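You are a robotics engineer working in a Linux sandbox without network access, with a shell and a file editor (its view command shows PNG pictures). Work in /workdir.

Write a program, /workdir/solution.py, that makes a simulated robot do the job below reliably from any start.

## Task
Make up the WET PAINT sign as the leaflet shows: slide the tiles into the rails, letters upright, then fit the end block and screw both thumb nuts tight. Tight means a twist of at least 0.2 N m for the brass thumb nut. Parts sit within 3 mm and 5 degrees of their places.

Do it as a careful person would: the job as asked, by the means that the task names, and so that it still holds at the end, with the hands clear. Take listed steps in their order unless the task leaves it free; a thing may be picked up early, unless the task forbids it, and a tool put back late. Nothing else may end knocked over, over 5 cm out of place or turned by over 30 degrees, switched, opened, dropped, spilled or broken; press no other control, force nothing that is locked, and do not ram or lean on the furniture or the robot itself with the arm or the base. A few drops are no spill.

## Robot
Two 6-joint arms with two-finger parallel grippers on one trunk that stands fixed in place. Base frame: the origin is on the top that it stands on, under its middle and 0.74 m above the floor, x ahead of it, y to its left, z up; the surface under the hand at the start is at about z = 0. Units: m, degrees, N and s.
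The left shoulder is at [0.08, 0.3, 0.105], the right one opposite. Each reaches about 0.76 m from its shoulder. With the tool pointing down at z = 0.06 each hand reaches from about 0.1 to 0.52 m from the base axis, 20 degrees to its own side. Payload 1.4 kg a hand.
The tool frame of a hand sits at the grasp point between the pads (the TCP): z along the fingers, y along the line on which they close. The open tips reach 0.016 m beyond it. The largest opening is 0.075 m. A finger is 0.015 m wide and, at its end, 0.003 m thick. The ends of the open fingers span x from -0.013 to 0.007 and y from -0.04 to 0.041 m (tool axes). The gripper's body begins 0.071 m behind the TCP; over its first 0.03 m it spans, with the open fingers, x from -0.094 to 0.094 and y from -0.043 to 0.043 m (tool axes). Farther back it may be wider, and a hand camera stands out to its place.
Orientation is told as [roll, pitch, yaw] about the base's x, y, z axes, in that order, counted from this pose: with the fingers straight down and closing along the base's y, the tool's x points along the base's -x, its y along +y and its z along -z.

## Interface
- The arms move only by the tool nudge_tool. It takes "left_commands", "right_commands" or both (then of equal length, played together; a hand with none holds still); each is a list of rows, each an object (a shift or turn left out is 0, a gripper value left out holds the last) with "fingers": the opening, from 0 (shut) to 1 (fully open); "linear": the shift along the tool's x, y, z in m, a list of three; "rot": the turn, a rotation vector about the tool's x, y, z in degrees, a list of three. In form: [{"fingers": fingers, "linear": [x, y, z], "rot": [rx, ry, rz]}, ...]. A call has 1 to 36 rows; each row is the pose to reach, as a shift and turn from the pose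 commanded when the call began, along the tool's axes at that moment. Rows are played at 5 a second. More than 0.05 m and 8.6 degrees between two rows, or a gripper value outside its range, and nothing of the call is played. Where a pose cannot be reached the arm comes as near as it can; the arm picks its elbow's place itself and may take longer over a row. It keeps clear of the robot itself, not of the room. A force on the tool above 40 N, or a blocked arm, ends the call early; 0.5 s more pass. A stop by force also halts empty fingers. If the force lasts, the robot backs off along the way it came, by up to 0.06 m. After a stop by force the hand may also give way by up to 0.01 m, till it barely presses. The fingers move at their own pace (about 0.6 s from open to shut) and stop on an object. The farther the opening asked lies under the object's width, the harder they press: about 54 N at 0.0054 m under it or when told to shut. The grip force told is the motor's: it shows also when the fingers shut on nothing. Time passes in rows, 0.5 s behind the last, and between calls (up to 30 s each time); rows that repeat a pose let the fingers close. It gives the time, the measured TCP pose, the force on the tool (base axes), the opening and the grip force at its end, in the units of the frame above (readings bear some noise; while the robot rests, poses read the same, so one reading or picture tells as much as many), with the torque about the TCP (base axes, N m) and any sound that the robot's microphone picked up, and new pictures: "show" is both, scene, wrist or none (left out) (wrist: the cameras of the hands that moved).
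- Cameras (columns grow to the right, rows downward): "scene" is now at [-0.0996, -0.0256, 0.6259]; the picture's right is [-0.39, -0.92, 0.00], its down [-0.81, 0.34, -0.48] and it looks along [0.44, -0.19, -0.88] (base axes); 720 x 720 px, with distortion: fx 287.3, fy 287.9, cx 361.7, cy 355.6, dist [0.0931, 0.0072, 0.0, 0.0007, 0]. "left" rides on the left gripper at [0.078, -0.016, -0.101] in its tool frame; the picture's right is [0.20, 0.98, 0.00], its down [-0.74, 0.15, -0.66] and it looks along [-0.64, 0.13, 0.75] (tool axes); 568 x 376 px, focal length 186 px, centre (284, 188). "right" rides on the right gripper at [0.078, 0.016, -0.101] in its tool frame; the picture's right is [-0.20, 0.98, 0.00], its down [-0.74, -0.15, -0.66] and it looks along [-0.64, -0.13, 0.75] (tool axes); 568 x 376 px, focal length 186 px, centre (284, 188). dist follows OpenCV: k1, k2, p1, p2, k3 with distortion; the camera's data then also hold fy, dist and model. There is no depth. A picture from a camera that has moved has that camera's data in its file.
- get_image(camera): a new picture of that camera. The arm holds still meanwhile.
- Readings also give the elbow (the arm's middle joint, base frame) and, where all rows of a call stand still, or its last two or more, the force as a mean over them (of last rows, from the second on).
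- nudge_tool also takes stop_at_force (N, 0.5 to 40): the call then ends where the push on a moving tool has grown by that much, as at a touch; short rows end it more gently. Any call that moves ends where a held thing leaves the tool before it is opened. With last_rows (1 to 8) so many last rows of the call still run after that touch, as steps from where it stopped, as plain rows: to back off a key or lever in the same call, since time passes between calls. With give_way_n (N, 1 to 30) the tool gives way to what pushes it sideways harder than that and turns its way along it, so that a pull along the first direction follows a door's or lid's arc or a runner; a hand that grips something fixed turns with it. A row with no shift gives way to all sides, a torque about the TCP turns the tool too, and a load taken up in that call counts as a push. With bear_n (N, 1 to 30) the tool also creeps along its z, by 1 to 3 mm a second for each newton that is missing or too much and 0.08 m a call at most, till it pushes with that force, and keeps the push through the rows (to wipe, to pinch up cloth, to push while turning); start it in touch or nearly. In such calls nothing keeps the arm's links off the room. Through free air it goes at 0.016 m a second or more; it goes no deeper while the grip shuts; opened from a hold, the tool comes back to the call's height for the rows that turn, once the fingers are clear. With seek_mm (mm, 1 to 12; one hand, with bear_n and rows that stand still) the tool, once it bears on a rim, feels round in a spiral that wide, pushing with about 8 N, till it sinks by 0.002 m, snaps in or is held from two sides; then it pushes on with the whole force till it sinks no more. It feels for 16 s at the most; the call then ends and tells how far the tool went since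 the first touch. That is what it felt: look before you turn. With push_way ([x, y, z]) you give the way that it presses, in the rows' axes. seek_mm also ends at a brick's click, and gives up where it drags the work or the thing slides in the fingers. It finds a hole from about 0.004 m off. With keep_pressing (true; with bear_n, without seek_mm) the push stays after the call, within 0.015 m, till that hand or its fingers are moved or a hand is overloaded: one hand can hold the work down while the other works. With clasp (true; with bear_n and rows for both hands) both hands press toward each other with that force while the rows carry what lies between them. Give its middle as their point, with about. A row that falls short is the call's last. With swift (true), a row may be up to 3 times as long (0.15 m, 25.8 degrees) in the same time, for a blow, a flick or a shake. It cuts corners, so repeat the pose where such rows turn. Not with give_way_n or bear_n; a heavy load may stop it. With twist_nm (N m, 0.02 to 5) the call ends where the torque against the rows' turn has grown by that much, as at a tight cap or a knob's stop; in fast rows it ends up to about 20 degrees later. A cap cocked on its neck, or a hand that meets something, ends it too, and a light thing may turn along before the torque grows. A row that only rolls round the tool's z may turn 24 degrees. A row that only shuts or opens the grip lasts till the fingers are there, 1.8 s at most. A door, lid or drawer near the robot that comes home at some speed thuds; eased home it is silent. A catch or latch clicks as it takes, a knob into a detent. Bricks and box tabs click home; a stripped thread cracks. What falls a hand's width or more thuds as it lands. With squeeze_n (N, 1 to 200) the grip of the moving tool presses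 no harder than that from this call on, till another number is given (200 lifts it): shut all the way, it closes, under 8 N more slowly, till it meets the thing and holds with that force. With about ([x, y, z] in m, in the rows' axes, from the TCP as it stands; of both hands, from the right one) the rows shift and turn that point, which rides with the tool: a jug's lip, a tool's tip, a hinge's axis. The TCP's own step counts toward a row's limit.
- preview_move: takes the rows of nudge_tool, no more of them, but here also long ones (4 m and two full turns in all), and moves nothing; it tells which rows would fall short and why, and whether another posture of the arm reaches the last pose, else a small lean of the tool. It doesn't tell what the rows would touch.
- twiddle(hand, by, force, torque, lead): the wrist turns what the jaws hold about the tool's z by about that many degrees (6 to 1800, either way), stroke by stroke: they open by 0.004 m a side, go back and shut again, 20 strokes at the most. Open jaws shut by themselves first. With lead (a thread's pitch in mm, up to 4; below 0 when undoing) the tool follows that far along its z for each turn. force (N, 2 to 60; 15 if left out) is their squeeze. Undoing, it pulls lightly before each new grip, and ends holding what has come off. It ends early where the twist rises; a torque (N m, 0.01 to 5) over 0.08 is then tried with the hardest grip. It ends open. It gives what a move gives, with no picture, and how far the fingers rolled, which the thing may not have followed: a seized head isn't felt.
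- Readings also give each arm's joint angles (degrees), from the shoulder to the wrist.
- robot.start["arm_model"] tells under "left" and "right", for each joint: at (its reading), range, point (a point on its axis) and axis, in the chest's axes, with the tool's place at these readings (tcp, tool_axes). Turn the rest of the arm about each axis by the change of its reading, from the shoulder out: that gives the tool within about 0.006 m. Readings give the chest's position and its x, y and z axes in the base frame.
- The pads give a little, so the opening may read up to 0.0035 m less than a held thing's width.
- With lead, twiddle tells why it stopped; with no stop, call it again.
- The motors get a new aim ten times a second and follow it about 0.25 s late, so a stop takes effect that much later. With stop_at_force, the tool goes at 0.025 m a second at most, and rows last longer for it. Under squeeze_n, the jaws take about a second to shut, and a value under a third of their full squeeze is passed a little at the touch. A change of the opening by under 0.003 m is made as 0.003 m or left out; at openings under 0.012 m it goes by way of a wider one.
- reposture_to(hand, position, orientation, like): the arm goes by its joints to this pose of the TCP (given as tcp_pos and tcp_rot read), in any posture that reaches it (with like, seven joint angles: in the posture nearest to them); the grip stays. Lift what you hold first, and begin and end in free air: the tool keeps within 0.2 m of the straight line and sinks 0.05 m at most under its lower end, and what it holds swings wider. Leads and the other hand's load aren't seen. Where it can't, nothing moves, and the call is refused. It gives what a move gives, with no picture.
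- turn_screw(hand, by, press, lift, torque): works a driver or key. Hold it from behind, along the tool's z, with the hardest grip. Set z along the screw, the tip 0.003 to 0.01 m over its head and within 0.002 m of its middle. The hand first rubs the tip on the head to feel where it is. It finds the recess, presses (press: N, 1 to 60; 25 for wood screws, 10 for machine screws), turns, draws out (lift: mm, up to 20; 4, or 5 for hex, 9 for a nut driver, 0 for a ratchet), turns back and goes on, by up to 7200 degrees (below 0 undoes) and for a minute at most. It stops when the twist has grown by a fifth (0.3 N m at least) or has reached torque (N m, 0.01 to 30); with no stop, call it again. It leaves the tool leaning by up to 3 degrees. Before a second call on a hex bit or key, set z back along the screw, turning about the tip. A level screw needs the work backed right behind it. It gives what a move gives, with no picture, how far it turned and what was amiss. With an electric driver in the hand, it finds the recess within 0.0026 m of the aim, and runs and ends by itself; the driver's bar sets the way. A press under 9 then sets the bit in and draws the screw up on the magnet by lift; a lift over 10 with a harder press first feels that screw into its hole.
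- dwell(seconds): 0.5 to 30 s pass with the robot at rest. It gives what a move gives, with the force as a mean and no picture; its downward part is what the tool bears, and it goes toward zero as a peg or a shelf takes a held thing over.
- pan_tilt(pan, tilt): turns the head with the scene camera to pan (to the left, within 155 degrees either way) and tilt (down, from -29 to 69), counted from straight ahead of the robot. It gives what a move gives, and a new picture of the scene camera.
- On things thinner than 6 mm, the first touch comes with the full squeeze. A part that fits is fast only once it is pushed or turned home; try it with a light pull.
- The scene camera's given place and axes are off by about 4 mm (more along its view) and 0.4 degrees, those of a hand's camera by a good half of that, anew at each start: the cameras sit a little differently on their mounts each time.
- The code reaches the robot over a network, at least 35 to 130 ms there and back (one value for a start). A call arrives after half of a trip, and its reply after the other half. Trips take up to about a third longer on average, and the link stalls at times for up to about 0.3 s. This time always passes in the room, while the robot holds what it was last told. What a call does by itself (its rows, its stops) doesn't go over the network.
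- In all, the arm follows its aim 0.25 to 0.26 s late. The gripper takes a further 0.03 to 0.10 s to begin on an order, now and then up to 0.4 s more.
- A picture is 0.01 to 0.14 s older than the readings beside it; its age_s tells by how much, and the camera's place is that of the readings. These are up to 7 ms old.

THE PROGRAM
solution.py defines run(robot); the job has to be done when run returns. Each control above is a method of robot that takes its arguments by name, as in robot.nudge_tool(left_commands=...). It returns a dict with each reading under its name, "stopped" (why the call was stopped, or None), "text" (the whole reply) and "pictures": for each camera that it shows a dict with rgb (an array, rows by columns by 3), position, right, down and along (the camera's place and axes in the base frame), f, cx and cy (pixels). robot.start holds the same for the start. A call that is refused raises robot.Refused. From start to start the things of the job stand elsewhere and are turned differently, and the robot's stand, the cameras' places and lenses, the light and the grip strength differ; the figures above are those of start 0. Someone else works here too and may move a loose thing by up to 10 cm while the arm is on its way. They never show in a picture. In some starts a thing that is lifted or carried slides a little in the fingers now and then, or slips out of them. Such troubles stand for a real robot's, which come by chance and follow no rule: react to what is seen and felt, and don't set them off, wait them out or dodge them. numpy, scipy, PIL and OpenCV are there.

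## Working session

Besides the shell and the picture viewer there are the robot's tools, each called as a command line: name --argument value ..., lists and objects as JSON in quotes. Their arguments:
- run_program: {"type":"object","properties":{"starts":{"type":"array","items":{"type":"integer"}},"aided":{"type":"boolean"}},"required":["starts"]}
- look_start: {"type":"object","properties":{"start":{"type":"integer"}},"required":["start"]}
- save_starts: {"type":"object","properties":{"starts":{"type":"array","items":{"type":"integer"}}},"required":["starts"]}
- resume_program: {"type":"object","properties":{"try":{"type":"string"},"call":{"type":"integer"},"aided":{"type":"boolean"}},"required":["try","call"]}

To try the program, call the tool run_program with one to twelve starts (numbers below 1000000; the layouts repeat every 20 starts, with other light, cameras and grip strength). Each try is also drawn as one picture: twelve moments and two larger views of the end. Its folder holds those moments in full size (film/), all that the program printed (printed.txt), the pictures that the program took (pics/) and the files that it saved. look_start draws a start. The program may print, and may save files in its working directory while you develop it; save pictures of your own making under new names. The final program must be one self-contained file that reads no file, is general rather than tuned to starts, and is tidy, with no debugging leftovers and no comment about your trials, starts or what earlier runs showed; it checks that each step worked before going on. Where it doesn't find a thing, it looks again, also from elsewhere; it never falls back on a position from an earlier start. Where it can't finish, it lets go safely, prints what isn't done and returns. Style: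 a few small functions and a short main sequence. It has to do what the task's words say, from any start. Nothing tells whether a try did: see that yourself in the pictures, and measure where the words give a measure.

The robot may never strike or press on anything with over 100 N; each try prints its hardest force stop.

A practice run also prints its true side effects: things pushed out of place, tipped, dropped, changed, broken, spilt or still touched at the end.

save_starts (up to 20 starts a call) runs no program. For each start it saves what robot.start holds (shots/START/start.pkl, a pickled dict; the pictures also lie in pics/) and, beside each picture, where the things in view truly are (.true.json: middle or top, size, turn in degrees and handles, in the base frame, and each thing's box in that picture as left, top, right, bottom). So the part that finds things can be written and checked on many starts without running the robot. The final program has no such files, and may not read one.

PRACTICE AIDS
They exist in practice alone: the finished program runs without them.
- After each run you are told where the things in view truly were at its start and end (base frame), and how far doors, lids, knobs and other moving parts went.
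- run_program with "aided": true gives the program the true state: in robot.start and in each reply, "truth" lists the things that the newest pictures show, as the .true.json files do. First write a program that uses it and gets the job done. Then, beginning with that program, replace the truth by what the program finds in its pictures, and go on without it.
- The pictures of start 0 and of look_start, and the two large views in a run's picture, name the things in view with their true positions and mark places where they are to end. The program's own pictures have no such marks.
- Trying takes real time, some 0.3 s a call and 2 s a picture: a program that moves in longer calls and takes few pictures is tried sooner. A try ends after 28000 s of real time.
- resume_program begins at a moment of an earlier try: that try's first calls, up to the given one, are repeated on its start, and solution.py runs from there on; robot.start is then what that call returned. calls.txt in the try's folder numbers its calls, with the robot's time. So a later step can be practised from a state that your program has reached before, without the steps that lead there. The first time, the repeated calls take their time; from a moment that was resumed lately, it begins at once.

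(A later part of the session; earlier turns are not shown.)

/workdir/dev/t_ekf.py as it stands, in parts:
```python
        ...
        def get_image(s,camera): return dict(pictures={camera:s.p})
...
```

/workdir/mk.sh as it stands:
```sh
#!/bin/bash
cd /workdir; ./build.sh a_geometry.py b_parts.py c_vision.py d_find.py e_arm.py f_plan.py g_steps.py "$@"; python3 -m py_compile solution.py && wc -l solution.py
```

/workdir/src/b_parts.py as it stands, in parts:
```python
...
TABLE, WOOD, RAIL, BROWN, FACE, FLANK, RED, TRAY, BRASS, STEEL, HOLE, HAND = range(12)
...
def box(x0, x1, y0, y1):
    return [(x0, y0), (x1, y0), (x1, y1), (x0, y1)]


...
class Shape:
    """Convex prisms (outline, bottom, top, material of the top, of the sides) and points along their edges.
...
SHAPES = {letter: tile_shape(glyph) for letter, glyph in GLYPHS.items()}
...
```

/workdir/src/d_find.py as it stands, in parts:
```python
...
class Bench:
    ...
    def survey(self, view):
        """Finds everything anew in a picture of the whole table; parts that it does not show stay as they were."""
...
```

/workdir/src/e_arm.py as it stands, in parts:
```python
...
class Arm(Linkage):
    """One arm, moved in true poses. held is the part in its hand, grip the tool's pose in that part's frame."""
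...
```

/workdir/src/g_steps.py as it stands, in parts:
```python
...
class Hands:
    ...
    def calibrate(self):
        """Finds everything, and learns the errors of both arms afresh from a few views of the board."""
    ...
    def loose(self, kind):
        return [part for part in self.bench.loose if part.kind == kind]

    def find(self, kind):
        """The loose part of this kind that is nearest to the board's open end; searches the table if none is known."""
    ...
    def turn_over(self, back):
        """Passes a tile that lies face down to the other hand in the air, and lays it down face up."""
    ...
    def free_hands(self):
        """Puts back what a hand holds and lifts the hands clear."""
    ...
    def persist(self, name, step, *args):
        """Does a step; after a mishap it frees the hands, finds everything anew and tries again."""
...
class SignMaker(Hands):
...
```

```bash
cd /workdir && cat runs/025_start49/out.txt | cut -c1-220; ls runs/025_start49; cd runs/025_start49; python3 - <<'E'
import cv2,glob,numpy as np
fs=sorted(glob.glob('h*_left.jpg'))
rows=[]
for f in fs:
    n=int(f[1:].split('_')[0])
    ims=[cv2.imread(g) for g in (f,glob.glob('h%d_right.jpg'%(n+1))[0])]
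    sc=cv2.imread(glob.glob('h%d_scene.jpg'%(n+2))[0])[100:476,150:550]
    rows.append(np.hstack(ims+[sc]))
if rows: cv2.imwrite('/workdir/tmp/v.png',np.vstack(rows))
E
```

```text
   !! odd 3 ['heard: thud']
   !! sound 3 ['heard: thud']
 S1 board[279, 116, 0]:0.70 tray:0.72 tray:0.67 *:0.88 A:0.77 T:0.88 W[356, 145, 14]:0.78 *[307, 149, 14]:0.48 T:0.92 N:0.92 P:0.95 I:0.97 E:0.74 nut[120, -135, 0]:0.75 nut[267, -193, 4]:0.72 block[423, -346, 4]:0.83
 L2 c8 l [0.5 1.9 0.6 1.9 3.2 0.3] >board:0.82 nut:0.44
 L3 c10 l [-1.2 -1.4  2.3  0.4  0.3 -0.3] *:0.35 P:0.05 I:0.02
 L4 c12 l [-1.6 -1.   0.3 -0.8 -0.2 -0.2] 
 L5 c17 r [-1.4 -6.4  0.3 -0.1 -0.2  1.3] >board:0.82 A:0.06
 L6 c19 r [ 0.2  0.8 -1.9  0.1 -0.1  0.3] *:0.19
 L7 c21 r [ 0.5  0.3  0.8  0.4 -0.6  0.1] board:0.47 E:0.15 nut:0.08
 cal left [-0.1  0.5  0.2  3.1 -1.2 -0. ] [12.9 -0.6  0.8  0.1 -0.1  0. ] lens [ 0.5 -1.   1.5  0.  -0.  -0.1] 0.83
 cal right [ 0.3  0.1  0.1 -0.1 -0.5 -0.9] [ 1.3 -7.2 -0.1 -0.3 -0.5  0.1] lens [1.6 0.3 2.9 0.1 0.1 0.2] 0.91
== E t=409 call [24]
 plan E [ 33. 529.  -0.] left turn 90 lean 0 0 calls 2
 L8 c29 l [ 4.6 -8.7 -5.  -1.1 -1.4 -0. ] >E:1.00
 L9 c31 l [ 0.3 -0.1  0.4  0.1 -0.2  0.1] >E:1.00
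fingers left 0 0.043
 L10 c37 l [ 1.9  0.7 -1.  -0.1  0.1 -0. ] >board:0.75 *:0.18 held [ 1.2  3.5 -1.1  0.4 -0.3 -0.1] 0.81
 L11 c39 l [-0.3 -0.6 -0.2 -0.   0.  -0.1] >board:0.71 *:0.17 held [-0.  -0.4 -0.  -0.   0.1 -0.1] 0.81
fingers left 0.0476 0.048
 L12 c45 l [ 0.9  0.8 -0.3 -0.1 -0.   0.2] >E:0.99 @[76.6 36.1 13.8  1. ]
END t=444 calls 45 real 63
calls.pkl
calls.txt
film
film.png
o001.jpg
o002.jpg
o003.jpg
o004.jpg
o005.jpg
o006.jpg
o007.jpg
o008.jpg
o009.jpg
o010.jpg
o011.jpg
o012.jpg
out.txt
pics
printed.txt
solution.py
```

View /workdir/tmp/v.png

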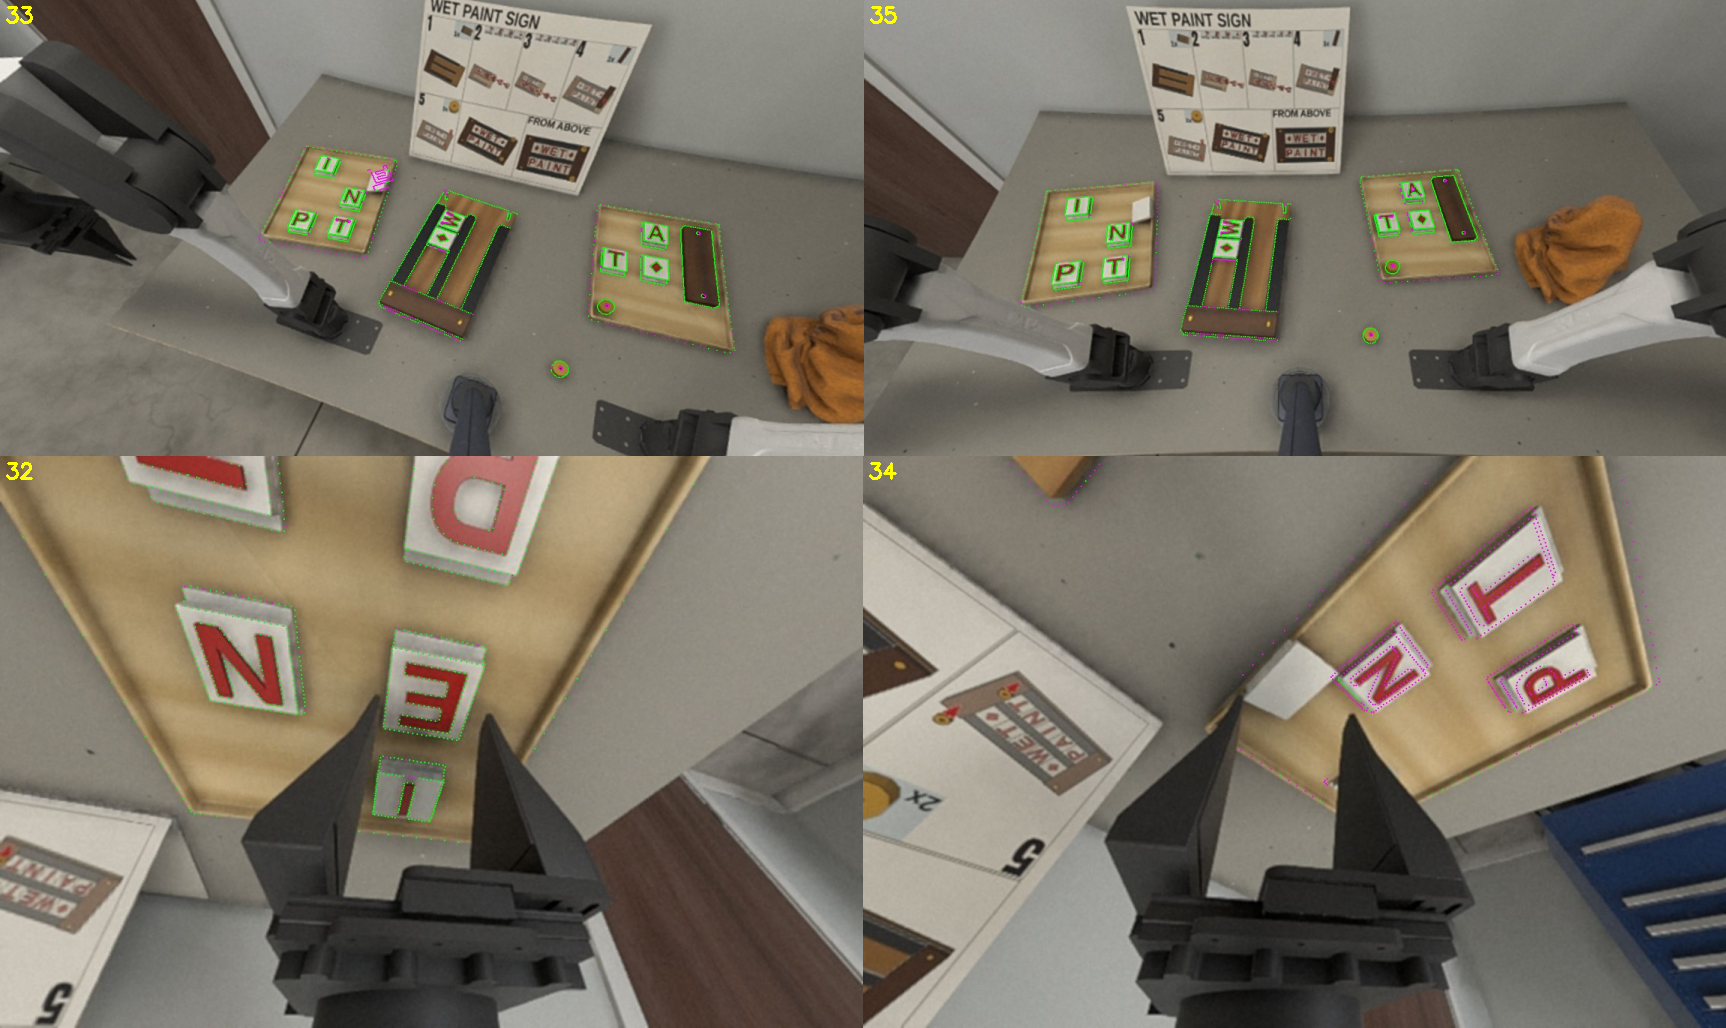

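```bash
cd /workdir && grep -n -E 'slipped|sound|!!|^==' runs/018_start49/out.txt | head -20; sed -n '215,260p' runs/018_start49/calls.txt | cut -c1-150; head -5 runs/018_start49/calls.txt | cut -c1-150
```

```text
1:== finding the parts t=0 call [0]
11:== tile 1 of *WET* t=77 call [19]
18:== tile 2 of *WET* t=108 call [42]
43:== tile 3 of *WET* t=283 call [194]
50:   !! call 222 ['stopped in row 10 (left hand): the held thing left the tool; the commanded pose is now the measured one']
51:tile 3 of *WET*: a part slipped out of the left hand
215 315.3 s get_image
216 316.8 s nudge_tool
217 317.6 s nudge_tool
218 318.8 s nudge_tool
219 319.6 s nudge_tool
220 321.1 s nudge_tool
221 322.1 s nudge_tool
222 324.5 s nudge_tool
223 325.3 s nudge_tool
224 326.5 s nudge_tool
225 332.9 s nudge_tool
226 334.5 s pan_tilt
227 341.2 s preview_move
228 341.4 s preview_move
229 348.6 s nudge_tool
230 348.7 s get_image
231 352.4 s nudge_tool
232 353.6 s nudge_tool
233 359.9 s nudge_tool
234 361.2 s pan_tilt
235 375.1 s nudge_tool
236 376.8 s nudge_tool
237 376.9 s get_image
238 385.4 s nudge_tool
239 385.5 s get_image
240 395.4 s nudge_tool
241 396.2 s nudge_tool
242 396.3 s get_image
243 404.6 s nudge_tool
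244 408.0 s nudge_tool
245 408.1 s get_image
246 416.1 s nudge_tool
247 416.2 s get_image
248 423.3 s nudge_tool
249 431.2 s nudge_tool
250 432.8 s nudge_tool
251 432.9 s get_image
252 443.3 s nudge_tool
253 445.5 s nudge_tool
254 445.6 s get_image
255 455.7 s nudge_tool
256 456.5 s nudge_tool
257 456.6 s get_image
258 464.5 s nudge_tool
259 464.6 s get_image
260 470.8 s nudge_tool
1 6.4 s nudge_tool
2 12.9 s nudge_tool
3 14.0 s pan_tilt
4 27.9 s nudge_tool
5 28.0 s get_image
```

```bash
cd /workdir && cat > src/z_t.py <<'E'

def _run(robot):
    m=SignMaker(robot); m.calibrate()
    b=m.bench
    f=Arm.fingers
    def ff(self,o):
        if self.pose[2,3]>0.2:
            for c in('left','right','scene'):
                cv2.imwrite('h%d_%s.jpg'%(_T[2],c),robot.get_image(camera=c)['pictures'][c]['rgb'][:,:,::-1])
        f(self,o)
        print('fingers',self.hand,o,self.opening)
    Arm.fingers=ff
    t=m.find('I'); sh=SHAPES['blank']; SHAPES['blank']=Shape([(box(-22.1, 22.1, -24.1, 24.1), 2.3, 9.5, FLANK, FLANK),
                        (box(-22.1, 22.1, -29.1, 29.1), 9.5, 12.9, FACE, FLANK)], 2.5)
    try: m.turn_over(t)
    except Trouble as e: print(e); m.free_hands()
    SHAPES['blank']=sh
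    b.loose.remove(t); m.survey()
    m.persist('I',m.find,'I')
E
./mk.sh z_debug.py z_t.py
```

```text
1536 solution.py
```

run_program --starts '[49,42]'

```text
start 49: the program ran to its end; ended at 248 s after 97 calls; force stops 0; side effects: none; picture: runs/026_start49/film.png
truly, at the start (base frame, m): railed sign board middle [0.279, 0.121, 0.019], turned -5.0 degrees; diamond tile middle [0.437, 0.405, 0.011], turned -81.0 degrees; letter w tile middle [0.465, -0.187, 0.011], turned -85.0 degrees; letter e tile middle [0.338, 0.481, 0.011], turned -81.0 degrees; letter t tile middle [0.267, 0.379, 0.011], turned -81.0 degrees; diamond tile middle [0.386, -0.269, 0.011], turned -85.0 degrees; letter p tile middle [0.253, 0.467, 0.011], turned -81.0 degrees; letter a tile middle [0.471, -0.262, 0.011], turned -85.0 degrees; letter i tile middle [0.423, 0.494, 0.011], turned -81.0 degrees; letter n tile middle [0.352, 0.392, 0.011], turned -81.0 degrees; letter t tile middle [0.38, -0.194, 0.011], turned -85.0 degrees; end block middle [0.421, -0.343, 0.01], turned -85.0 degrees; brass thumb nut middle [0.267, -0.191, 0.011], turned -125.0 degrees; brass thumb nut middle [0.12, -0.132, 0.007], turned -35.0 degrees; end block tray middle [0.386, -0.272, 0.007], turned -85.0 degrees; tile tray middle [0.345, 0.436, 0.007], turned -81.0 degrees
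truly, at the end (base frame, m): railed sign board middle [0.279, 0.121, 0.019], turned -5.0 degrees; diamond tile middle [0.437, 0.405, 0.011], turned -81.0 degrees; letter w tile middle [0.465, -0.187, 0.011], turned -85.0 degrees; letter e tile middle [0.338, 0.481, 0.011], turned -81.0 degrees; letter t tile middle [0.267, 0.379, 0.011], turned -81.0 degrees; diamond tile middle [0.386, -0.269, 0.011], turned -85.0 degrees; letter p tile middle [0.253, 0.467, 0.011], turned -81.0 degrees; letter a tile middle [0.471, -0.262, 0.011], turned -85.0 degrees; letter i tile middle [0.299, -0.014, 0.007], turned -90.0 degrees; letter n tile middle [0.352, 0.392, 0.011], turned -81.0 degrees; letter t tile middle [0.38, -0.194, 0.011], turned -85.0 degrees; end block middle [0.421, -0.343, 0.01], turned -85.0 degrees; brass thumb nut middle [0.267, -0.191, 0.011], turned -125.0 degrees; brass thumb nut middle [0.12, -0.132, 0.007], turned -35.0 degrees; orange t-shirt middle [0.297, -0.54, 0.035], its own corners (two of the hem, then the upper outer ends) [[0.216, -0.535, 0.002], [0.292, -0.517, 0.001], [0.313, -0.638, 0.001], [0.236, -0.467, 0.003]], the middle of its top edge [0.389, -0.593, 0.002], 17% lying open; tile tray middle [0.345, 0.436, 0.007], turned -81.0 degrees

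start 42: the program ran to its end; ended at 251 s after 102 calls; force stops 0; side effects: none; picture: runs/026_start42/film.png
truly, at the start (base frame, m): railed sign board middle [0.362, -0.144, 0.019], turned -104.0 degrees; diamond tile middle [0.45, 0.154, 0.011], turned -95.0 degrees; letter w tile middle [0.396, -0.449, 0.011], turned -76.0 degrees; letter e tile middle [0.371, 0.251, 0.011], turned -95.0 degrees; letter t tile middle [0.278, 0.169, 0.011], turned -95.0 degrees; diamond tile middle [0.331, -0.543, 0.011], turned -76.0 degrees; letter p tile middle [0.286, 0.258, 0.011], turned -95.0 degrees; letter a tile middle [0.414, -0.521, 0.011], turned -76.0 degrees; letter i tile middle [0.457, 0.244, 0.011], turned -95.0 degrees; letter n tile middle [0.364, 0.162, 0.011], turned -95.0 degrees; letter t tile middle [0.312, -0.47, 0.011], turned -76.0 degrees; end block middle [0.379, -0.61, 0.01], turned -76.0 degrees; brass thumb nut middle [0.27, -0.362, 0.007], turned -42.0 degrees; brass thumb nut middle [0.144, -0.313, 0.007], turned -163.0 degrees; tile tray middle [0.368, 0.206, 0.007], turned -95.0 degrees; end block tray middle [0.332, -0.546, 0.007], turned -76.0 degrees
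truly, at the end (base frame, m): railed sign board middle [0.362, -0.144, 0.019], turned -104.0 degrees; diamond tile middle [0.45, 0.154, 0.011], turned -95.0 degrees; letter w tile middle [0.396, -0.449, 0.011], turned -76.0 degrees; letter e tile middle [0.371, 0.251, 0.011], turned -95.0 degrees; letter t tile middle [0.278, 0.169, 0.011], turned -95.0 degrees; diamond tile middle [0.331, -0.543, 0.011], turned -76.0 degrees; letter p tile middle [0.286, 0.258, 0.011], turned -95.0 degrees; letter a tile middle [0.414, -0.521, 0.011], turned -76.0 degrees; letter i tile middle [0.266, 0.02, 0.007], turned 180.0 degrees; letter n tile middle [0.364, 0.162, 0.011], turned -95.0 degrees; letter t tile middle [0.312, -0.47, 0.011], turned -76.0 degrees; end block middle [0.379, -0.61, 0.01], turned -76.0 degrees; brass thumb nut middle [0.27, -0.362, 0.007], turned -42.0 degrees; brass thumb nut middle [0.144, -0.313, 0.007], turned -163.0 degrees; end block tray middle [0.332, -0.546, 0.007], turned -76.0 degrees; orange t-shirt middle [0.297, -0.79, 0.035], its own corners (two of the hem, then the upper outer ends) [[0.216, -0.785, 0.002], [0.292, -0.767, 0.001], [0.313, -0.888, 0.001], [0.236, -0.717, 0.003]], the middle of its top edge [0.389, -0.843, 0.002], 17% lying open
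```

```bash
cd /workdir && cat runs/026_start*/out.txt | cut -c1-200; cd runs/026_start49; python3 - <<'E'
import cv2,glob,numpy as np
fs=sorted(glob.glob('h*_left.jpg'),key=lambda f:int(f[1:].split('_')[0]))
rows=[]
for f in fs[::2]:
    n=int(f[1:].split('_')[0])
    ims=[cv2.imread(g) for g in (f,glob.glob('h%d_right.jpg'%(n+1))[0])]
    sc=cv2.imread(glob.glob('h%d_scene.jpg'%(n+2))[0])[100:476,150:550]
    rows.append(np.hstack(ims+[sc]))
if rows: cv2.imwrite('/workdir/tmp/v.png',np.vstack(rows))
E
```

```text
 S1 board[363, -143, 0]:0.92 tray:0.53 tray:0.85 *:0.99 A:1.00 T:0.97 W:0.93 N:0.98 *:1.00 T:0.97 E:0.94 I:0.97 P:0.98 nut[144, -311, 0]:0.77 nut[270, -360, 0]:0.74 block[378, -608, 4]:0.91
 L2 c7 l [ 1.4  7.6 -0.   1.9  1.7  0.9] >board:0.97 *:0.55 T:0.14 nut:0.52
 L3 c9 l [-0.3 -0.1 -0.1  0.2  0.3 -0.2] 
 L4 c11 l [ 1.  -0.7  0.6 -1.  -0.4 -0.1] 
 L5 c16 r [ 0.5 -1.3  4.6 -1.  -0.5  3.1] >board:0.94 A:0.16 W:0.08 T:0.22 E:0.51 P:0.27
 L6 c18 r [ 0.2 -0.5 -1.9 -0.2 -0.3  0.3] *:0.09 A:0.05 T:0.03 W:0.24 block:0.53
 L7 c20 r [ 1.   1.4 -1.1  0.2 -0.7  0.3] 
 cal left [-0.1  0.6  0.2  2.2 -1.   0.6] [11.8  5.1  0.   0.2 -0.6  0. ] lens [-3.3 -1.1  2.4  0.1 -0.1 -0.2] 0.93
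 cal right [ 0.4  0.7 -0.  -0.7  0.9 -2.7] [-3.1  1.5  6.2 -0.   0.   0.1] lens [-0.9 -0.6 -6.4  0.1  0.   0.2] 0.88
 plan I [459. 246.   4.] left turn 90 lean 0 0 calls 2
 L8 c26 l [-0.7  2.8  1.1 -0.3  0.   0.1] >I:0.97
 L9 c28 l [ 0.1 -1.3 -0.4 -0.1  0.2 -0.1] >I:0.99
fingers left 0 0.043
fingers right 0 0.057
fingers left 0.075 0.075
fingers left 0.075 0.075
 L10 c53 r [ 2.1 -1.1 -0.8 -0.5 -0.1 -0. ]  held [ 1.   0.3  0.8 -0.3 -0.5  0.6] 0.39
fingers right 0.065 0.0651
fingers right 0.075 0.075
 S11 board[363, -143, 0]:0.91 tray:0.47 tray:0.78 *:0.98 A:1.00 T:0.94 W:0.96 *:1.00 N:0.99 T:0.97 E:0.94 P:0.98 nut[144, -311, 0]:0.77 nut[270, -360, 0]:0.74 back:0.64 block[378, -608, 4]:0.95
== I t=158 call [60]
 plan back [268.  18.   0.] left turn 90 lean 0 0 calls 2
 L12 c65 l [ 0.1 -0.  -0.5  0.1  0.1  0. ] >back:0.74
 L13 c67 l [-0.1 -0.2 -0.2  0.   0.  -0. ] >back:0.68
fingers left 0 0.0432
fingers right 0 0.0568
fingers left 0.075 0.075
fingers left 0.075 0.075
 L14 c95 r [-0.3 -1.1  0.2 -0.  -0.1 -0. ] E:0.35 held [ 2.  -0.6 -0.5 -0.4 -0.3  1. ] 0.53
fingers right 0.0648 0.0649
fingers right 0.075 0.0747
 S15 board[363, -143, 0]:0.92 tray:0.45 tray:0.74 *:0.98 A:1.00 T:0.94 W:0.94 I:0.24 N:0.99 *:1.00 T:0.97 E:0.94 P:0.98 nut[144, -312, 0]:0.77 nut[270, -360, 0]:0.74 block[378, -608, 4]:0.91
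END t=251 calls 102 real 164
 S1 board[279, 115, 0]:0.71 tray:0.53 tray:0.52 *:0.92 A:0.76 T:0.95 W:0.82 T:0.93 N:0.94 *:0.97 P:0.98 E:0.89 I:0.96 nut[121, -135, 0]:0.76 nut[267, -193, 4]:0.72 block[423, -346, 4]:0.77
 L2 c7 l [0.2 1.3 0.8 1.9 3.1 0.1] >board:0.86 nut:0.38
 L3 c9 l [-2.  -1.   2.4  0.4  0.4 -0.4] W:0.07 P:0.05 E:0.15 I:0.41
 L4 c11 l [-1.7 -2.5 -0.1 -0.9 -0.  -0. ] 
 L5 c16 r [-2.2 -7.4  0.2 -0.1 -0.2  1.2] >board:0.79 A:0.01
 L6 c18 r [ 1.5  0.2 -1.9  0.2 -0.1  0.3] W:0.16
 L7 c20 r [ 0.   0.7  0.5  0.2 -0.5  0.1] board:0.37 nut:0.08
 cal left [ 0.   0.7  0.2  3.1 -1.1  0. ] [12.3 -1.2  1.2 -0.1 -0.1 -0. ] lens [ 0.5 -0.7  2.   0.  -0.  -0.1] 0.81
 cal right [ 0.3 -0.2  0.1  0.1 -0.4 -1. ] [ 1.1 -7.3 -1.1 -0.2 -0.4  0.1] lens [0.8 0.3 2.9 0.  0.1 0.3] 0.87
 plan I [421. 492.   4.] left turn 90 lean 0 0 calls 2
 L8 c27 l [-0.7 -2.7  1.8 -0.8  0.1 -0. ] >I:0.93
 L9 c29 l [-0.1 -0.  -0.6 -0.2  0.  -0.1] >I:0.91
fingers left 0 0.043
fingers right 0 0.0569
fingers left 0.075 0.075
fingers left 0.075 0.075
 L10 c53 r [ 0.7 -0.8 -2.3 -0.5  0.1  0. ]  held [ 1.9 -1.1  3.4 -0.6 -0.4  0.7] 0.97
fingers right 0.0649 0.065
fingers right 0.075 0.075
 S11 board[279, 115, 0]:0.69 tray:0.72 tray:0.60 *:0.92 A:0.74 T:0.93 W:0.83 T:0.92 N:0.93 *:0.92 P:0.97 E:0.91 nut[121, -135, 0]:0.76 nut[267, -194, 4]:0.72 back:1.00 block[423, -346, 4]:0.77
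== I t=161 call [60]
 plan back [281. -18.   0.] left turn 90 lean 0 0 calls 2
 L12 c65 l [ 1.3  0.  -2.2  0.3  0.2  0. ] N:0.07 *:0.07 >back:1.00
 L13 c67 l [ 0.6  0.3 -0.2 -0.   0.1  0.1] N:0.24 *:0.28 >back:0.82
fingers left 0 0.0432
fingers right 0 0.0469
fingers left 0.075 0.075
fingers left 0.075 0.075
 L14 c90 r [-0.1  1.  -0.4 -0.   0.1 -0.1]  held [ 2.3 -1.2  1.5  0.1  2.5  0.4] 0.95
fingers right 0.0549 0.0549
fingers right 0.075 0.0749
 S15 board[279, 115, 0]:0.69 tray:0.62 tray:0.62 *:0.91 A:0.76 T:0.95 W:0.83 I:0.97 T:0.92 N:0.92 *:0.92 P:0.96 E:0.88 nut[120, -135, 0]:0.76 nut[267, -193, 4]:0.72 block[423, -346, 4]:0.79
END t=248 calls 97 real 159
```

View /workdir/tmp/v.png

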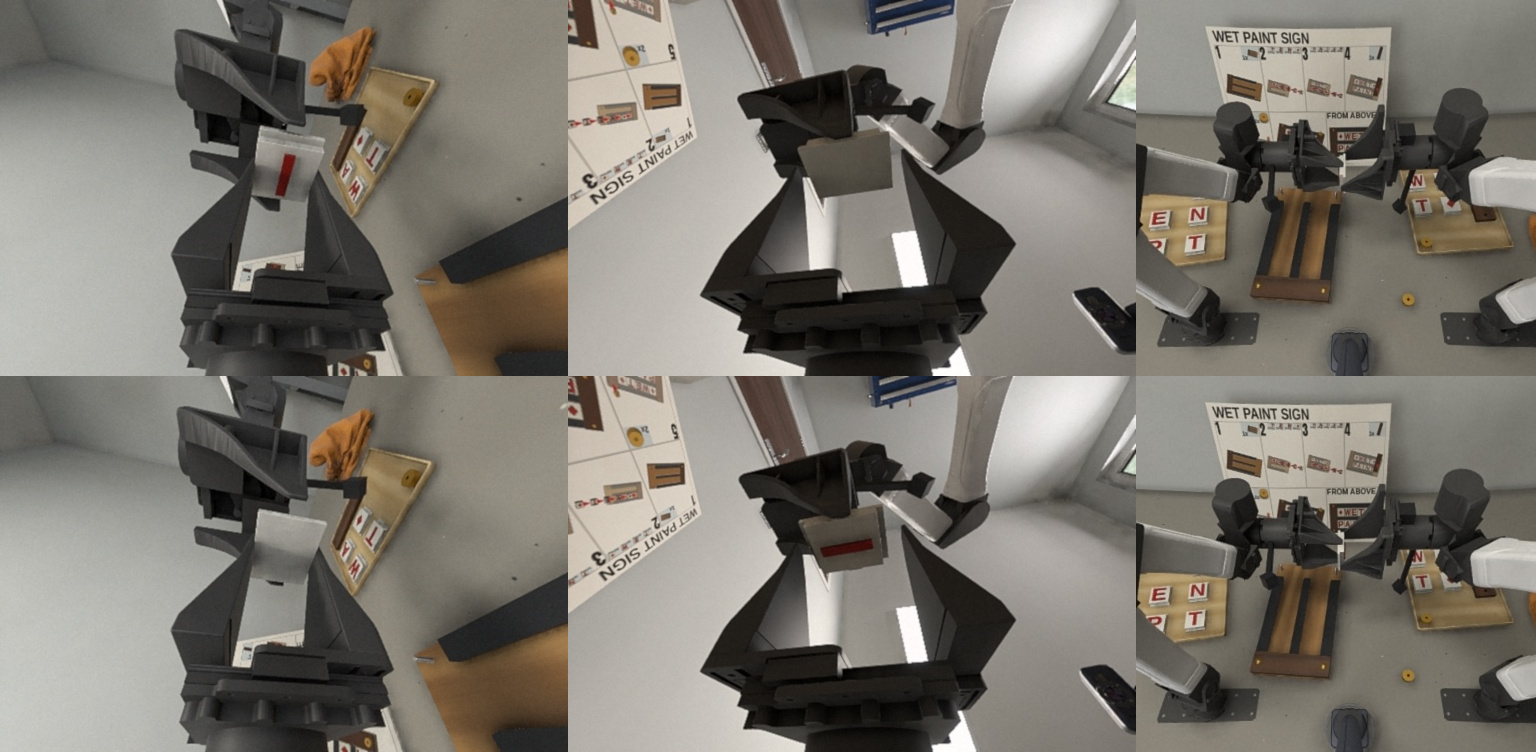

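```bash
cd /workdir && python3 tmp/o.py 026_start42 1.0 2 400,100,700,600 11 15; cat tmp/o.py | head -30
```

```text
import cv2,sys,numpy as np,glob
run=glob.glob(f'/workdir/runs/{sys.argv[1]}*')[0]; sc=float(sys.argv[2]); nc=int(sys.argv[3]); ims=[]; crop=None
for a in sys.argv[4:]:
    if ',' in a: crop=[int(v)*2 for v in a.split(',')]; continue
    im=cv2.imread(sorted(glob.glob(f'{run}/o{int(a):02d}.*')+glob.glob(f'{run}/o{int(a):03d}.*'))[0])
    if crop: im=im[crop[1]:crop[1]+crop[3],crop[0]:crop[0]+crop[2]]
    im=cv2.resize(im,None,fx=sc,fy=sc,interpolation=cv2.INTER_AREA if sc<1 else cv2.INTER_NEAREST); cv2.putText(im,a,(5,22),0,0.7,(0,255,255),2); ims.append(im)
while len(ims)%nc: ims.append(ims[0]*0)
cv2.imwrite('/workdir/tmp/v.png',np.vstack([np.hstack(ims[k:k+nc]) for k in range(0,len(ims),nc)]))
```

View /workdir/tmp/v.png

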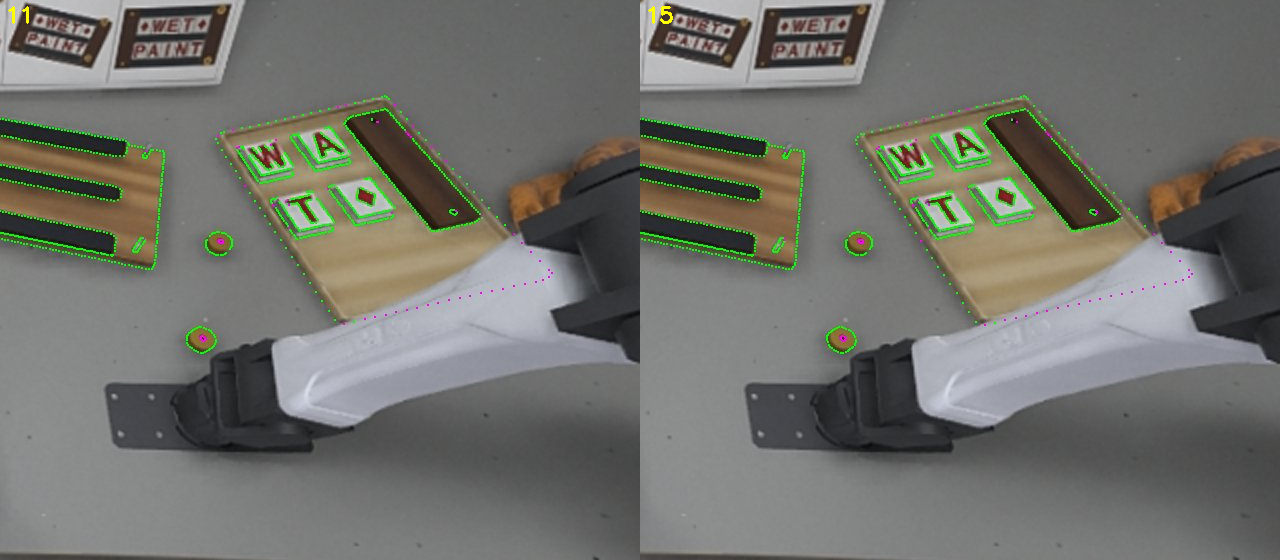

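```bash
cd /workdir && python3 tmp/o.py 026_start42 2.0 2 270,130,160,140 11 15
```

```text
(no output)
```

View /workdir/tmp/v.png

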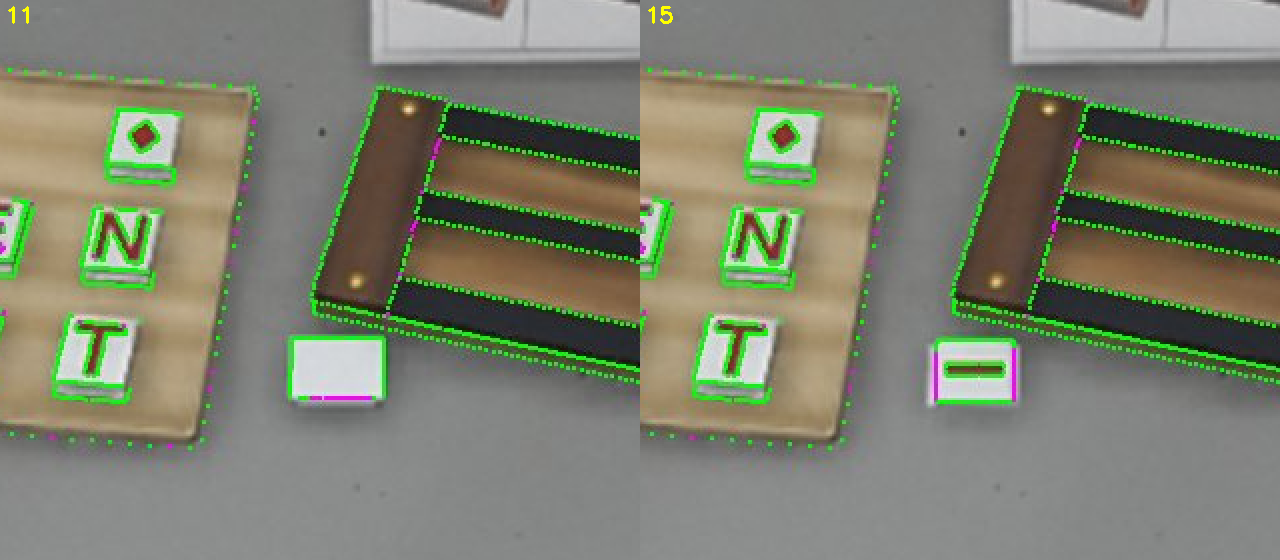

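```bash
cd /workdir && ./mk.sh z_debug.py
```

```text
1517 solution.py
```

run_program --starts '[103,100,107,108,104,116]'

```text
start 103: the program ran to its end; ended at 1614 s after 903 calls; force stops 0; side effects: none; picture: runs/027_start103/film.png
truly, at the start (base frame, m): railed sign board middle [0.3, 0.074, 0.019], turned -148.0 degrees; diamond tile middle [0.424, 0.416, 0.011], turned -88.0 degrees; letter w tile middle [0.46, -0.195, 0.011], turned -81.0 degrees; letter e tile middle [0.335, 0.503, 0.011], turned -88.0 degrees; letter t tile middle [0.252, 0.411, 0.011], turned -88.0 degrees; diamond tile middle [0.387, -0.282, 0.011], turned -81.0 degrees; letter p tile middle [0.249, 0.501, 0.011], turned -88.0 degrees; letter a tile middle [0.472, -0.269, 0.011], turned -81.0 degrees; letter i tile middle [0.421, 0.506, 0.011], turned -88.0 degrees; letter n tile middle [0.338, 0.413, 0.011], turned -88.0 degrees; letter t tile middle [0.375, -0.208, 0.011], turned -81.0 degrees; end block middle [0.428, -0.354, 0.01], turned -81.0 degrees; brass thumb nut middle [0.253, -0.116, 0.007], turned 81.0 degrees; brass thumb nut middle [0.069, -0.171, 0.007], turned -136.0 degrees; end block tray middle [0.387, -0.285, 0.007], turned -81.0 degrees; tile tray middle [0.336, 0.458, 0.007], turned -88.0 degrees
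truly, at the end (base frame, m): railed sign board middle [0.3, 0.082, 0.019], turned -151.0 degrees; diamond tile middle [0.24, 0.009, 0.021], turned -151.0 degrees; letter w tile middle [0.356, 0.073, 0.021], turned -151.0 degrees; letter e tile middle [0.318, 0.052, 0.021], turned -151.0 degrees; letter t tile middle [0.206, 0.072, 0.021], turned -151.0 degrees; diamond tile middle [0.395, 0.094, 0.021], turned -151.0 degrees; letter p tile middle [0.361, 0.156, 0.021], turned -151.0 degrees; letter a tile middle [0.322, 0.135, 0.021], turned -151.0 degrees; letter i tile middle [0.283, 0.114, 0.021], turned -151.0 degrees; letter n tile middle [0.245, 0.093, 0.021], turned -151.0 degrees; letter t tile middle [0.279, 0.03, 0.021], turned -151.0 degrees; end block middle [0.18, 0.017, 0.02], turned 29.0 degrees; brass thumb nut middle [0.215, -0.048, 0.033], turned 80.0 degrees; brass thumb nut middle [0.144, 0.082, 0.033], turned 105.0 degrees; orange t-shirt middle [0.297, -0.54, 0.035], its own corners (two of the hem, then the upper outer ends) [[0.216, -0.535, 0.002], [0.292, -0.517, 0.001], [0.313, -0.638, 0.001], [0.236, -0.467, 0.003]], the middle of its top edge [0.389, -0.593, 0.002], 17% lying open; tile tray middle [0.336, 0.458, 0.007], turned -88.0 degrees

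start 100: the program ran to its end; ended at 1351 s after 670 calls; force stops 0; side effects: none; picture: runs/027_start100/film.png
truly, at the start (base frame, m): railed sign board middle [0.305, -0.224, 0.019], turned 41.0 degrees; diamond tile middle [0.434, 0.081, 0.011], turned -88.0 degrees; letter w tile middle [0.465, -0.526, 0.011], turned -97.0 degrees; letter e tile middle [0.345, 0.169, 0.011], turned -88.0 degrees; letter t tile middle [0.262, 0.076, 0.011], turned -88.0 degrees; diamond tile middle [0.371, -0.59, 0.011], turned -97.0 degrees; letter p tile middle [0.259, 0.166, 0.011], turned -88.0 degrees; letter a tile middle [0.457, -0.6, 0.011], turned -97.0 degrees; letter i tile middle [0.431, 0.171, 0.011], turned -88.0 degrees; letter n tile middle [0.348, 0.079, 0.011], turned -88.0 degrees; letter t tile middle [0.38, -0.516, 0.011], turned -97.0 degrees; end block middle [0.392, -0.67, 0.01], turned -97.0 degrees; brass thumb nut middle [0.106, -0.461, 0.007], turned -152.0 degrees; brass thumb nut middle [0.257, -0.564, 0.011], turned -47.0 degrees; tile tray middle [0.346, 0.124, 0.007], turned -88.0 degrees; end block tray middle [0.371, -0.593, 0.007], turned -97.0 degrees
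truly, at the end (base frame, m): railed sign board middle [0.306, -0.223, 0.019], turned 40.0 degrees; diamond tile middle [0.215, -0.254, 0.021], turned 40.0 degrees; letter w tile middle [0.248, -0.225, 0.021], turned 40.0 degrees; letter e tile middle [0.282, -0.197, 0.021], turned 40.0 degrees; letter t tile middle [0.315, -0.168, 0.021], turned 40.0 degrees; diamond tile middle [0.348, -0.139, 0.021], turned 40.0 degrees; letter p tile middle [0.262, -0.309, 0.021], turned 41.0 degrees; letter a tile middle [0.295, -0.28, 0.021], turned 41.0 degrees; letter i tile middle [0.328, -0.251, 0.021], turned 41.0 degrees; letter n tile middle [0.362, -0.223, 0.021], turned 41.0 degrees; letter t tile middle [0.395, -0.194, 0.021], turned 41.0 degrees; end block middle [0.41, -0.134, 0.02], turned -139.0 degrees; brass thumb nut middle [0.458, -0.191, 0.033], turned 153.0 degrees; brass thumb nut middle [0.362, -0.078, 0.033], turned 102.0 degrees; end block tray middle [0.371, -0.593, 0.007], turned -97.0 degrees; orange t-shirt middle [0.297, -0.84, 0.035], its own corners (two of the hem, then the upper outer ends) [[0.216, -0.835, 0.002], [0.292, -0.817, 0.001], [0.313, -0.938, 0.001], [0.236, -0.767, 0.003]], the middle of its top edge [0.389, -0.893, 0.002], 17% lying open

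start 107: the program ran to its end; ended at 1632 s after 848 calls; force stops 0; side effects: none; picture: runs/027_start107/film.png
truly, at the start (base frame, m): railed sign board middle [0.253, -0.006, 0.019], turned -161.0 degrees; diamond tile middle [0.35, 0.264, 0.011], turned -94.0 degrees; letter w tile middle [0.378, -0.375, 0.011], turned -95.0 degrees; letter e tile middle [0.27, 0.359, 0.011], turned -94.0 degrees; letter t tile middle [0.179, 0.275, 0.011], turned -94.0 degrees; diamond tile middle [0.286, -0.442, 0.011], turned -95.0 degrees; letter p tile middle [0.184, 0.365, 0.011], turned -94.0 degrees; letter a tile middle [0.371, -0.449, 0.011], turned -95.0 degrees; letter i tile middle [0.356, 0.354, 0.011], turned -94.0 degrees; letter n tile middle [0.264, 0.27, 0.011], turned -94.0 degrees; letter t tile middle [0.293, -0.367, 0.011], turned -95.0 degrees; end block middle [0.309, -0.521, 0.01], turned -95.0 degrees; brass thumb nut middle [0.206, -0.232, 0.007], turned -95.0 degrees; tile tray middle [0.267, 0.314, 0.007], turned -94.0 degrees; wet paint sign leaflet middle [0.554, -0.183, 0.133], turned -91.0 degrees; end block tray middle [0.286, -0.445, 0.007], turned -95.0 degrees
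truly, at the end (base frame, m): railed sign board middle [0.25, -0.006, 0.019], turned -161.0 degrees; diamond tile middle [0.346, -0.012, 0.021], turned -161.0 degrees; letter w tile middle [0.304, -0.026, 0.021], turned -161.0 degrees; letter e tile middle [0.262, -0.04, 0.021], turned -161.0 degrees; letter t tile middle [0.221, -0.054, 0.021], turned -161.0 degrees; diamond tile middle [0.179, -0.068, 0.021], turned -161.0 degrees; letter p tile middle [0.323, 0.056, 0.021], turned -161.0 degrees; letter a tile middle [0.281, 0.042, 0.021], turned -161.0 degrees; letter i tile middle [0.239, 0.028, 0.021], turned -161.0 degrees; letter n tile middle [0.198, 0.014, 0.021], turned -161.0 degrees; letter t tile middle [0.156, 0.0, 0.021], turned -161.0 degrees; end block middle [0.12, -0.05, 0.02], turned 19.0 degrees; brass thumb nut middle [0.097, 0.02, 0.033], turned 18.0 degrees; brass thumb nut middle [0.144, -0.12, 0.033], turned -108.0 degrees; orange t-shirt middle [0.247, -0.69, 0.035], its own corners (two of the hem, then the upper outer ends) [[0.166, -0.685, 0.002], [0.242, -0.667, 0.001], [0.263, -0.788, 0.001], [0.186, -0.617, 0.003]], the middle of its top edge [0.339, -0.743, 0.002], 17% lying open; end block tray middle [0.286, -0.445, 0.007], turned -95.0 degrees

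start 108: the program ran to its end; ended at 2091 s after 1361 calls; force stops 0; side effects: none; picture: runs/027_start108/film.png
truly, at the start (base frame, m): railed sign board middle [0.262, -0.098, 0.019], turned 174.0 degrees; diamond tile middle [0.426, 0.102, 0.011], turned -93.0 degrees; letter w tile middle [0.401, -0.38, 0.011], turned -86.0 degrees; letter e tile middle [0.344, 0.196, 0.011], turned -93.0 degrees; letter t tile middle [0.254, 0.11, 0.011], turned -93.0 degrees; diamond tile middle [0.32, -0.461, 0.011], turned -86.0 degrees; letter p tile middle [0.258, 0.2, 0.011], turned -93.0 degrees; letter a tile middle [0.406, -0.455, 0.011], turned -86.0 degrees; letter i tile middle [0.43, 0.192, 0.011], turned -93.0 degrees; letter n tile middle [0.34, 0.106, 0.011], turned -93.0 degrees; letter t tile middle [0.315, -0.386, 0.011], turned -86.0 degrees; end block middle [0.355, -0.536, 0.01], turned -86.0 degrees; brass thumb nut middle [0.211, -0.399, 0.011], turned 118.0 degrees; brass thumb nut middle [0.23, -0.47, 0.011], turned 94.0 degrees; end block tray middle [0.32, -0.464, 0.007], turned -86.0 degrees; tile tray middle [0.342, 0.151, 0.007], turned -93.0 degrees
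truly, at the end (base frame, m): railed sign board middle [0.262, -0.098, 0.019], turned 175.0 degrees; diamond tile middle [0.347, -0.142, 0.021], turned 174.0 degrees; letter w tile middle [0.303, -0.138, 0.021], turned 174.0 degrees; letter e tile middle [0.26, -0.134, 0.021], turned 174.0 degrees; letter t tile middle [0.216, -0.13, 0.021], turned 174.0 degrees; diamond tile middle [0.172, -0.125, 0.021], turned -6.0 degrees; letter p tile middle [0.354, -0.071, 0.021], turned 175.0 degrees; letter a tile middle [0.31, -0.067, 0.021], turned 175.0 degrees; letter i tile middle [0.266, -0.063, 0.021], turned 175.0 degrees; letter n tile middle [0.223, -0.058, 0.021], turned 174.0 degrees; letter t tile middle [0.179, -0.054, 0.021], turned 174.0 degrees; end block middle [0.126, -0.084, 0.02], turned -5.0 degrees; brass thumb nut middle [0.119, -0.159, 0.033], turned 80.0 degrees; brass thumb nut middle [0.133, -0.011, 0.033], turned 56.0 degrees; end block tray middle [0.32, -0.464, 0.007], turned -86.0 degrees; orange t-shirt middle [0.297, -0.74, 0.035], its own corners (two of the hem, then the upper outer ends) [[0.216, -0.735, 0.002], [0.292, -0.717, 0.001], [0.313, -0.838, 0.001], [0.236, -0.667, 0.003]], the middle of its top edge [0.389, -0.793, 0.002], 17% lying open

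start 104: the program ran to its end; ended at 1698 s after 886 calls; force stops 0; side effects: none; picture: runs/027_start104/film.png
truly, at the start (base frame, m): railed sign board middle [0.393, -0.105, 0.019], turned 87.0 degrees; diamond tile middle [0.418, 0.169, 0.011], turned -85.0 degrees; letter w tile middle [0.438, -0.38, 0.011], turned -89.0 degrees; letter e tile middle [0.325, 0.252, 0.011], turned -85.0 degrees; letter t tile middle [0.247, 0.155, 0.011], turned -85.0 degrees; diamond tile middle [0.354, -0.457, 0.011], turned -89.0 degrees; letter p tile middle [0.239, 0.244, 0.011], turned -85.0 degrees; letter a tile middle [0.44, -0.455, 0.011], turned -89.0 degrees; letter i tile middle [0.411, 0.259, 0.011], turned -85.0 degrees; letter n tile middle [0.333, 0.162, 0.011], turned -85.0 degrees; letter t tile middle [0.352, -0.382, 0.011], turned -89.0 degrees; end block middle [0.386, -0.533, 0.01], turned -89.0 degrees; brass thumb nut middle [0.247, -0.275, 0.007], turned -129.0 degrees; tile tray middle [0.329, 0.207, 0.007], turned -85.0 degrees; end block tray middle [0.354, -0.46, 0.007], turned -89.0 degrees; wet paint sign leaflet middle [0.623, -0.082, 0.133], turned -90.0 degrees
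truly, at the end (base frame, m): railed sign board middle [0.391, -0.102, 0.019], turned 88.0 degrees; diamond tile middle [0.352, -0.19, 0.021], turned 88.0 degrees; letter w tile middle [0.353, -0.146, 0.021], turned 88.0 degrees; letter e tile middle [0.355, -0.102, 0.021], turned 88.0 degrees; letter t tile middle [0.358, -0.058, 0.021], turned 88.0 degrees; diamond tile middle [0.359, -0.014, 0.021], turned 88.0 degrees; letter p tile middle [0.424, -0.192, 0.021], turned 89.0 degrees; letter a tile middle [0.426, -0.148, 0.021], turned 89.0 degrees; letter i tile middle [0.427, -0.104, 0.021], turned 89.0 degrees; letter n tile middle [0.429, -0.06, 0.021], turned 89.0 degrees; letter t tile middle [0.431, -0.016, 0.021], turned 89.0 degrees; end block middle [0.398, 0.035, 0.02], turned -92.0 degrees; brass thumb nut middle [0.323, 0.037, 0.033], turned -174.0 degrees; brass thumb nut middle [0.471, 0.031, 0.033], turned 61.0 degrees; orange t-shirt middle [0.297, -0.74, 0.035], its own corners (two of the hem, then the upper outer ends) [[0.216, -0.735, 0.002], [0.292, -0.717, 0.001], [0.313, -0.838, 0.001], [0.236, -0.667, 0.003]], the middle of its top edge [0.389, -0.793, 0.002], 17% lying open; end block tray middle [0.354, -0.46, 0.007], turned -89.0 degrees

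start 116: the program ran to its end; ended at 2236 s after 1102 calls; force stops 0; side effects: none; picture: runs/027_start116/film.png
truly, at the start (base frame, m): railed sign board middle [0.254, 0.107, 0.019], turned 6.0 degrees; diamond tile middle [0.395, 0.39, 0.011], turned -98.0 degrees; letter w tile middle [0.408, -0.219, 0.011], turned -91.0 degrees; letter e tile middle [0.322, 0.491, 0.011], turned -98.0 degrees; diamond tile middle [0.321, -0.293, 0.011], turned -91.0 degrees; letter p tile middle [0.236, 0.502, 0.011], turned -98.0 degrees; letter a tile middle [0.407, -0.294, 0.011], turned -91.0 degrees; letter i tile middle [0.407, 0.479, 0.011], turned -98.0 degrees; letter n tile middle [0.31, 0.402, 0.011], turned -98.0 degrees; letter t tile middle [0.322, -0.218, 0.011], turned -91.0 degrees; end block middle [0.35, -0.37, 0.01], turned -91.0 degrees; brass thumb nut middle [0.256, -0.228, 0.011], turned 74.0 degrees; brass thumb nut middle [0.096, -0.106, 0.007], turned -44.0 degrees; end block tray middle [0.321, -0.296, 0.007], turned -91.0 degrees; tile tray middle [0.316, 0.446, 0.007], turned -98.0 degrees; orange t-shirt middle [0.297, -0.54, 0.035], its own corners (two of the hem, then the upper outer ends) [[0.216, -0.535, 0.002], [0.292, -0.517, 0.001], [0.313, -0.638, 0.001], [0.236, -0.467, 0.003]], the middle of its top edge [0.389, -0.593, 0.002], 17% lying open
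truly, at the end (base frame, m): railed sign board middle [0.255, 0.107, 0.019], turned 6.0 degrees; diamond tile middle [0.163, 0.134, 0.021], turned 6.0 degrees; letter w tile middle [0.207, 0.138, 0.021], turned 6.0 degrees; letter e tile middle [0.251, 0.143, 0.021], turned 6.0 degrees; letter t tile middle [0.294, 0.147, 0.021], turned 6.0 degrees; diamond tile middle [0.338, 0.152, 0.021], turned 6.0 degrees; letter p tile middle [0.171, 0.062, 0.021], turned 6.0 degrees; letter a tile middle [0.214, 0.067, 0.021], turned 6.0 degrees; letter i tile middle [0.258, 0.072, 0.021], turned 6.0 degrees; letter n tile middle [0.302, 0.076, 0.021], turned 6.0 degrees; letter t tile middle [0.346, 0.081, 0.021], turned 6.0 degrees; end block middle [0.391, 0.121, 0.02], turned -174.0 degrees; brass thumb nut middle [0.399, 0.048, 0.033], turned 39.0 degrees; brass thumb nut middle [0.383, 0.195, 0.033], turned -138.0 degrees; orange t-shirt middle [0.297, -0.54, 0.035], its own corners (two of the hem, then the upper outer ends) [[0.216, -0.535, 0.002], [0.292, -0.517, 0.001], [0.313, -0.638, 0.001], [0.236, -0.467, 0.003]], the middle of its top edge [0.389, -0.593, 0.002], 17% lying open; tile tray middle [0.316, 0.446, 0.007], turned -98.0 degrees
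```

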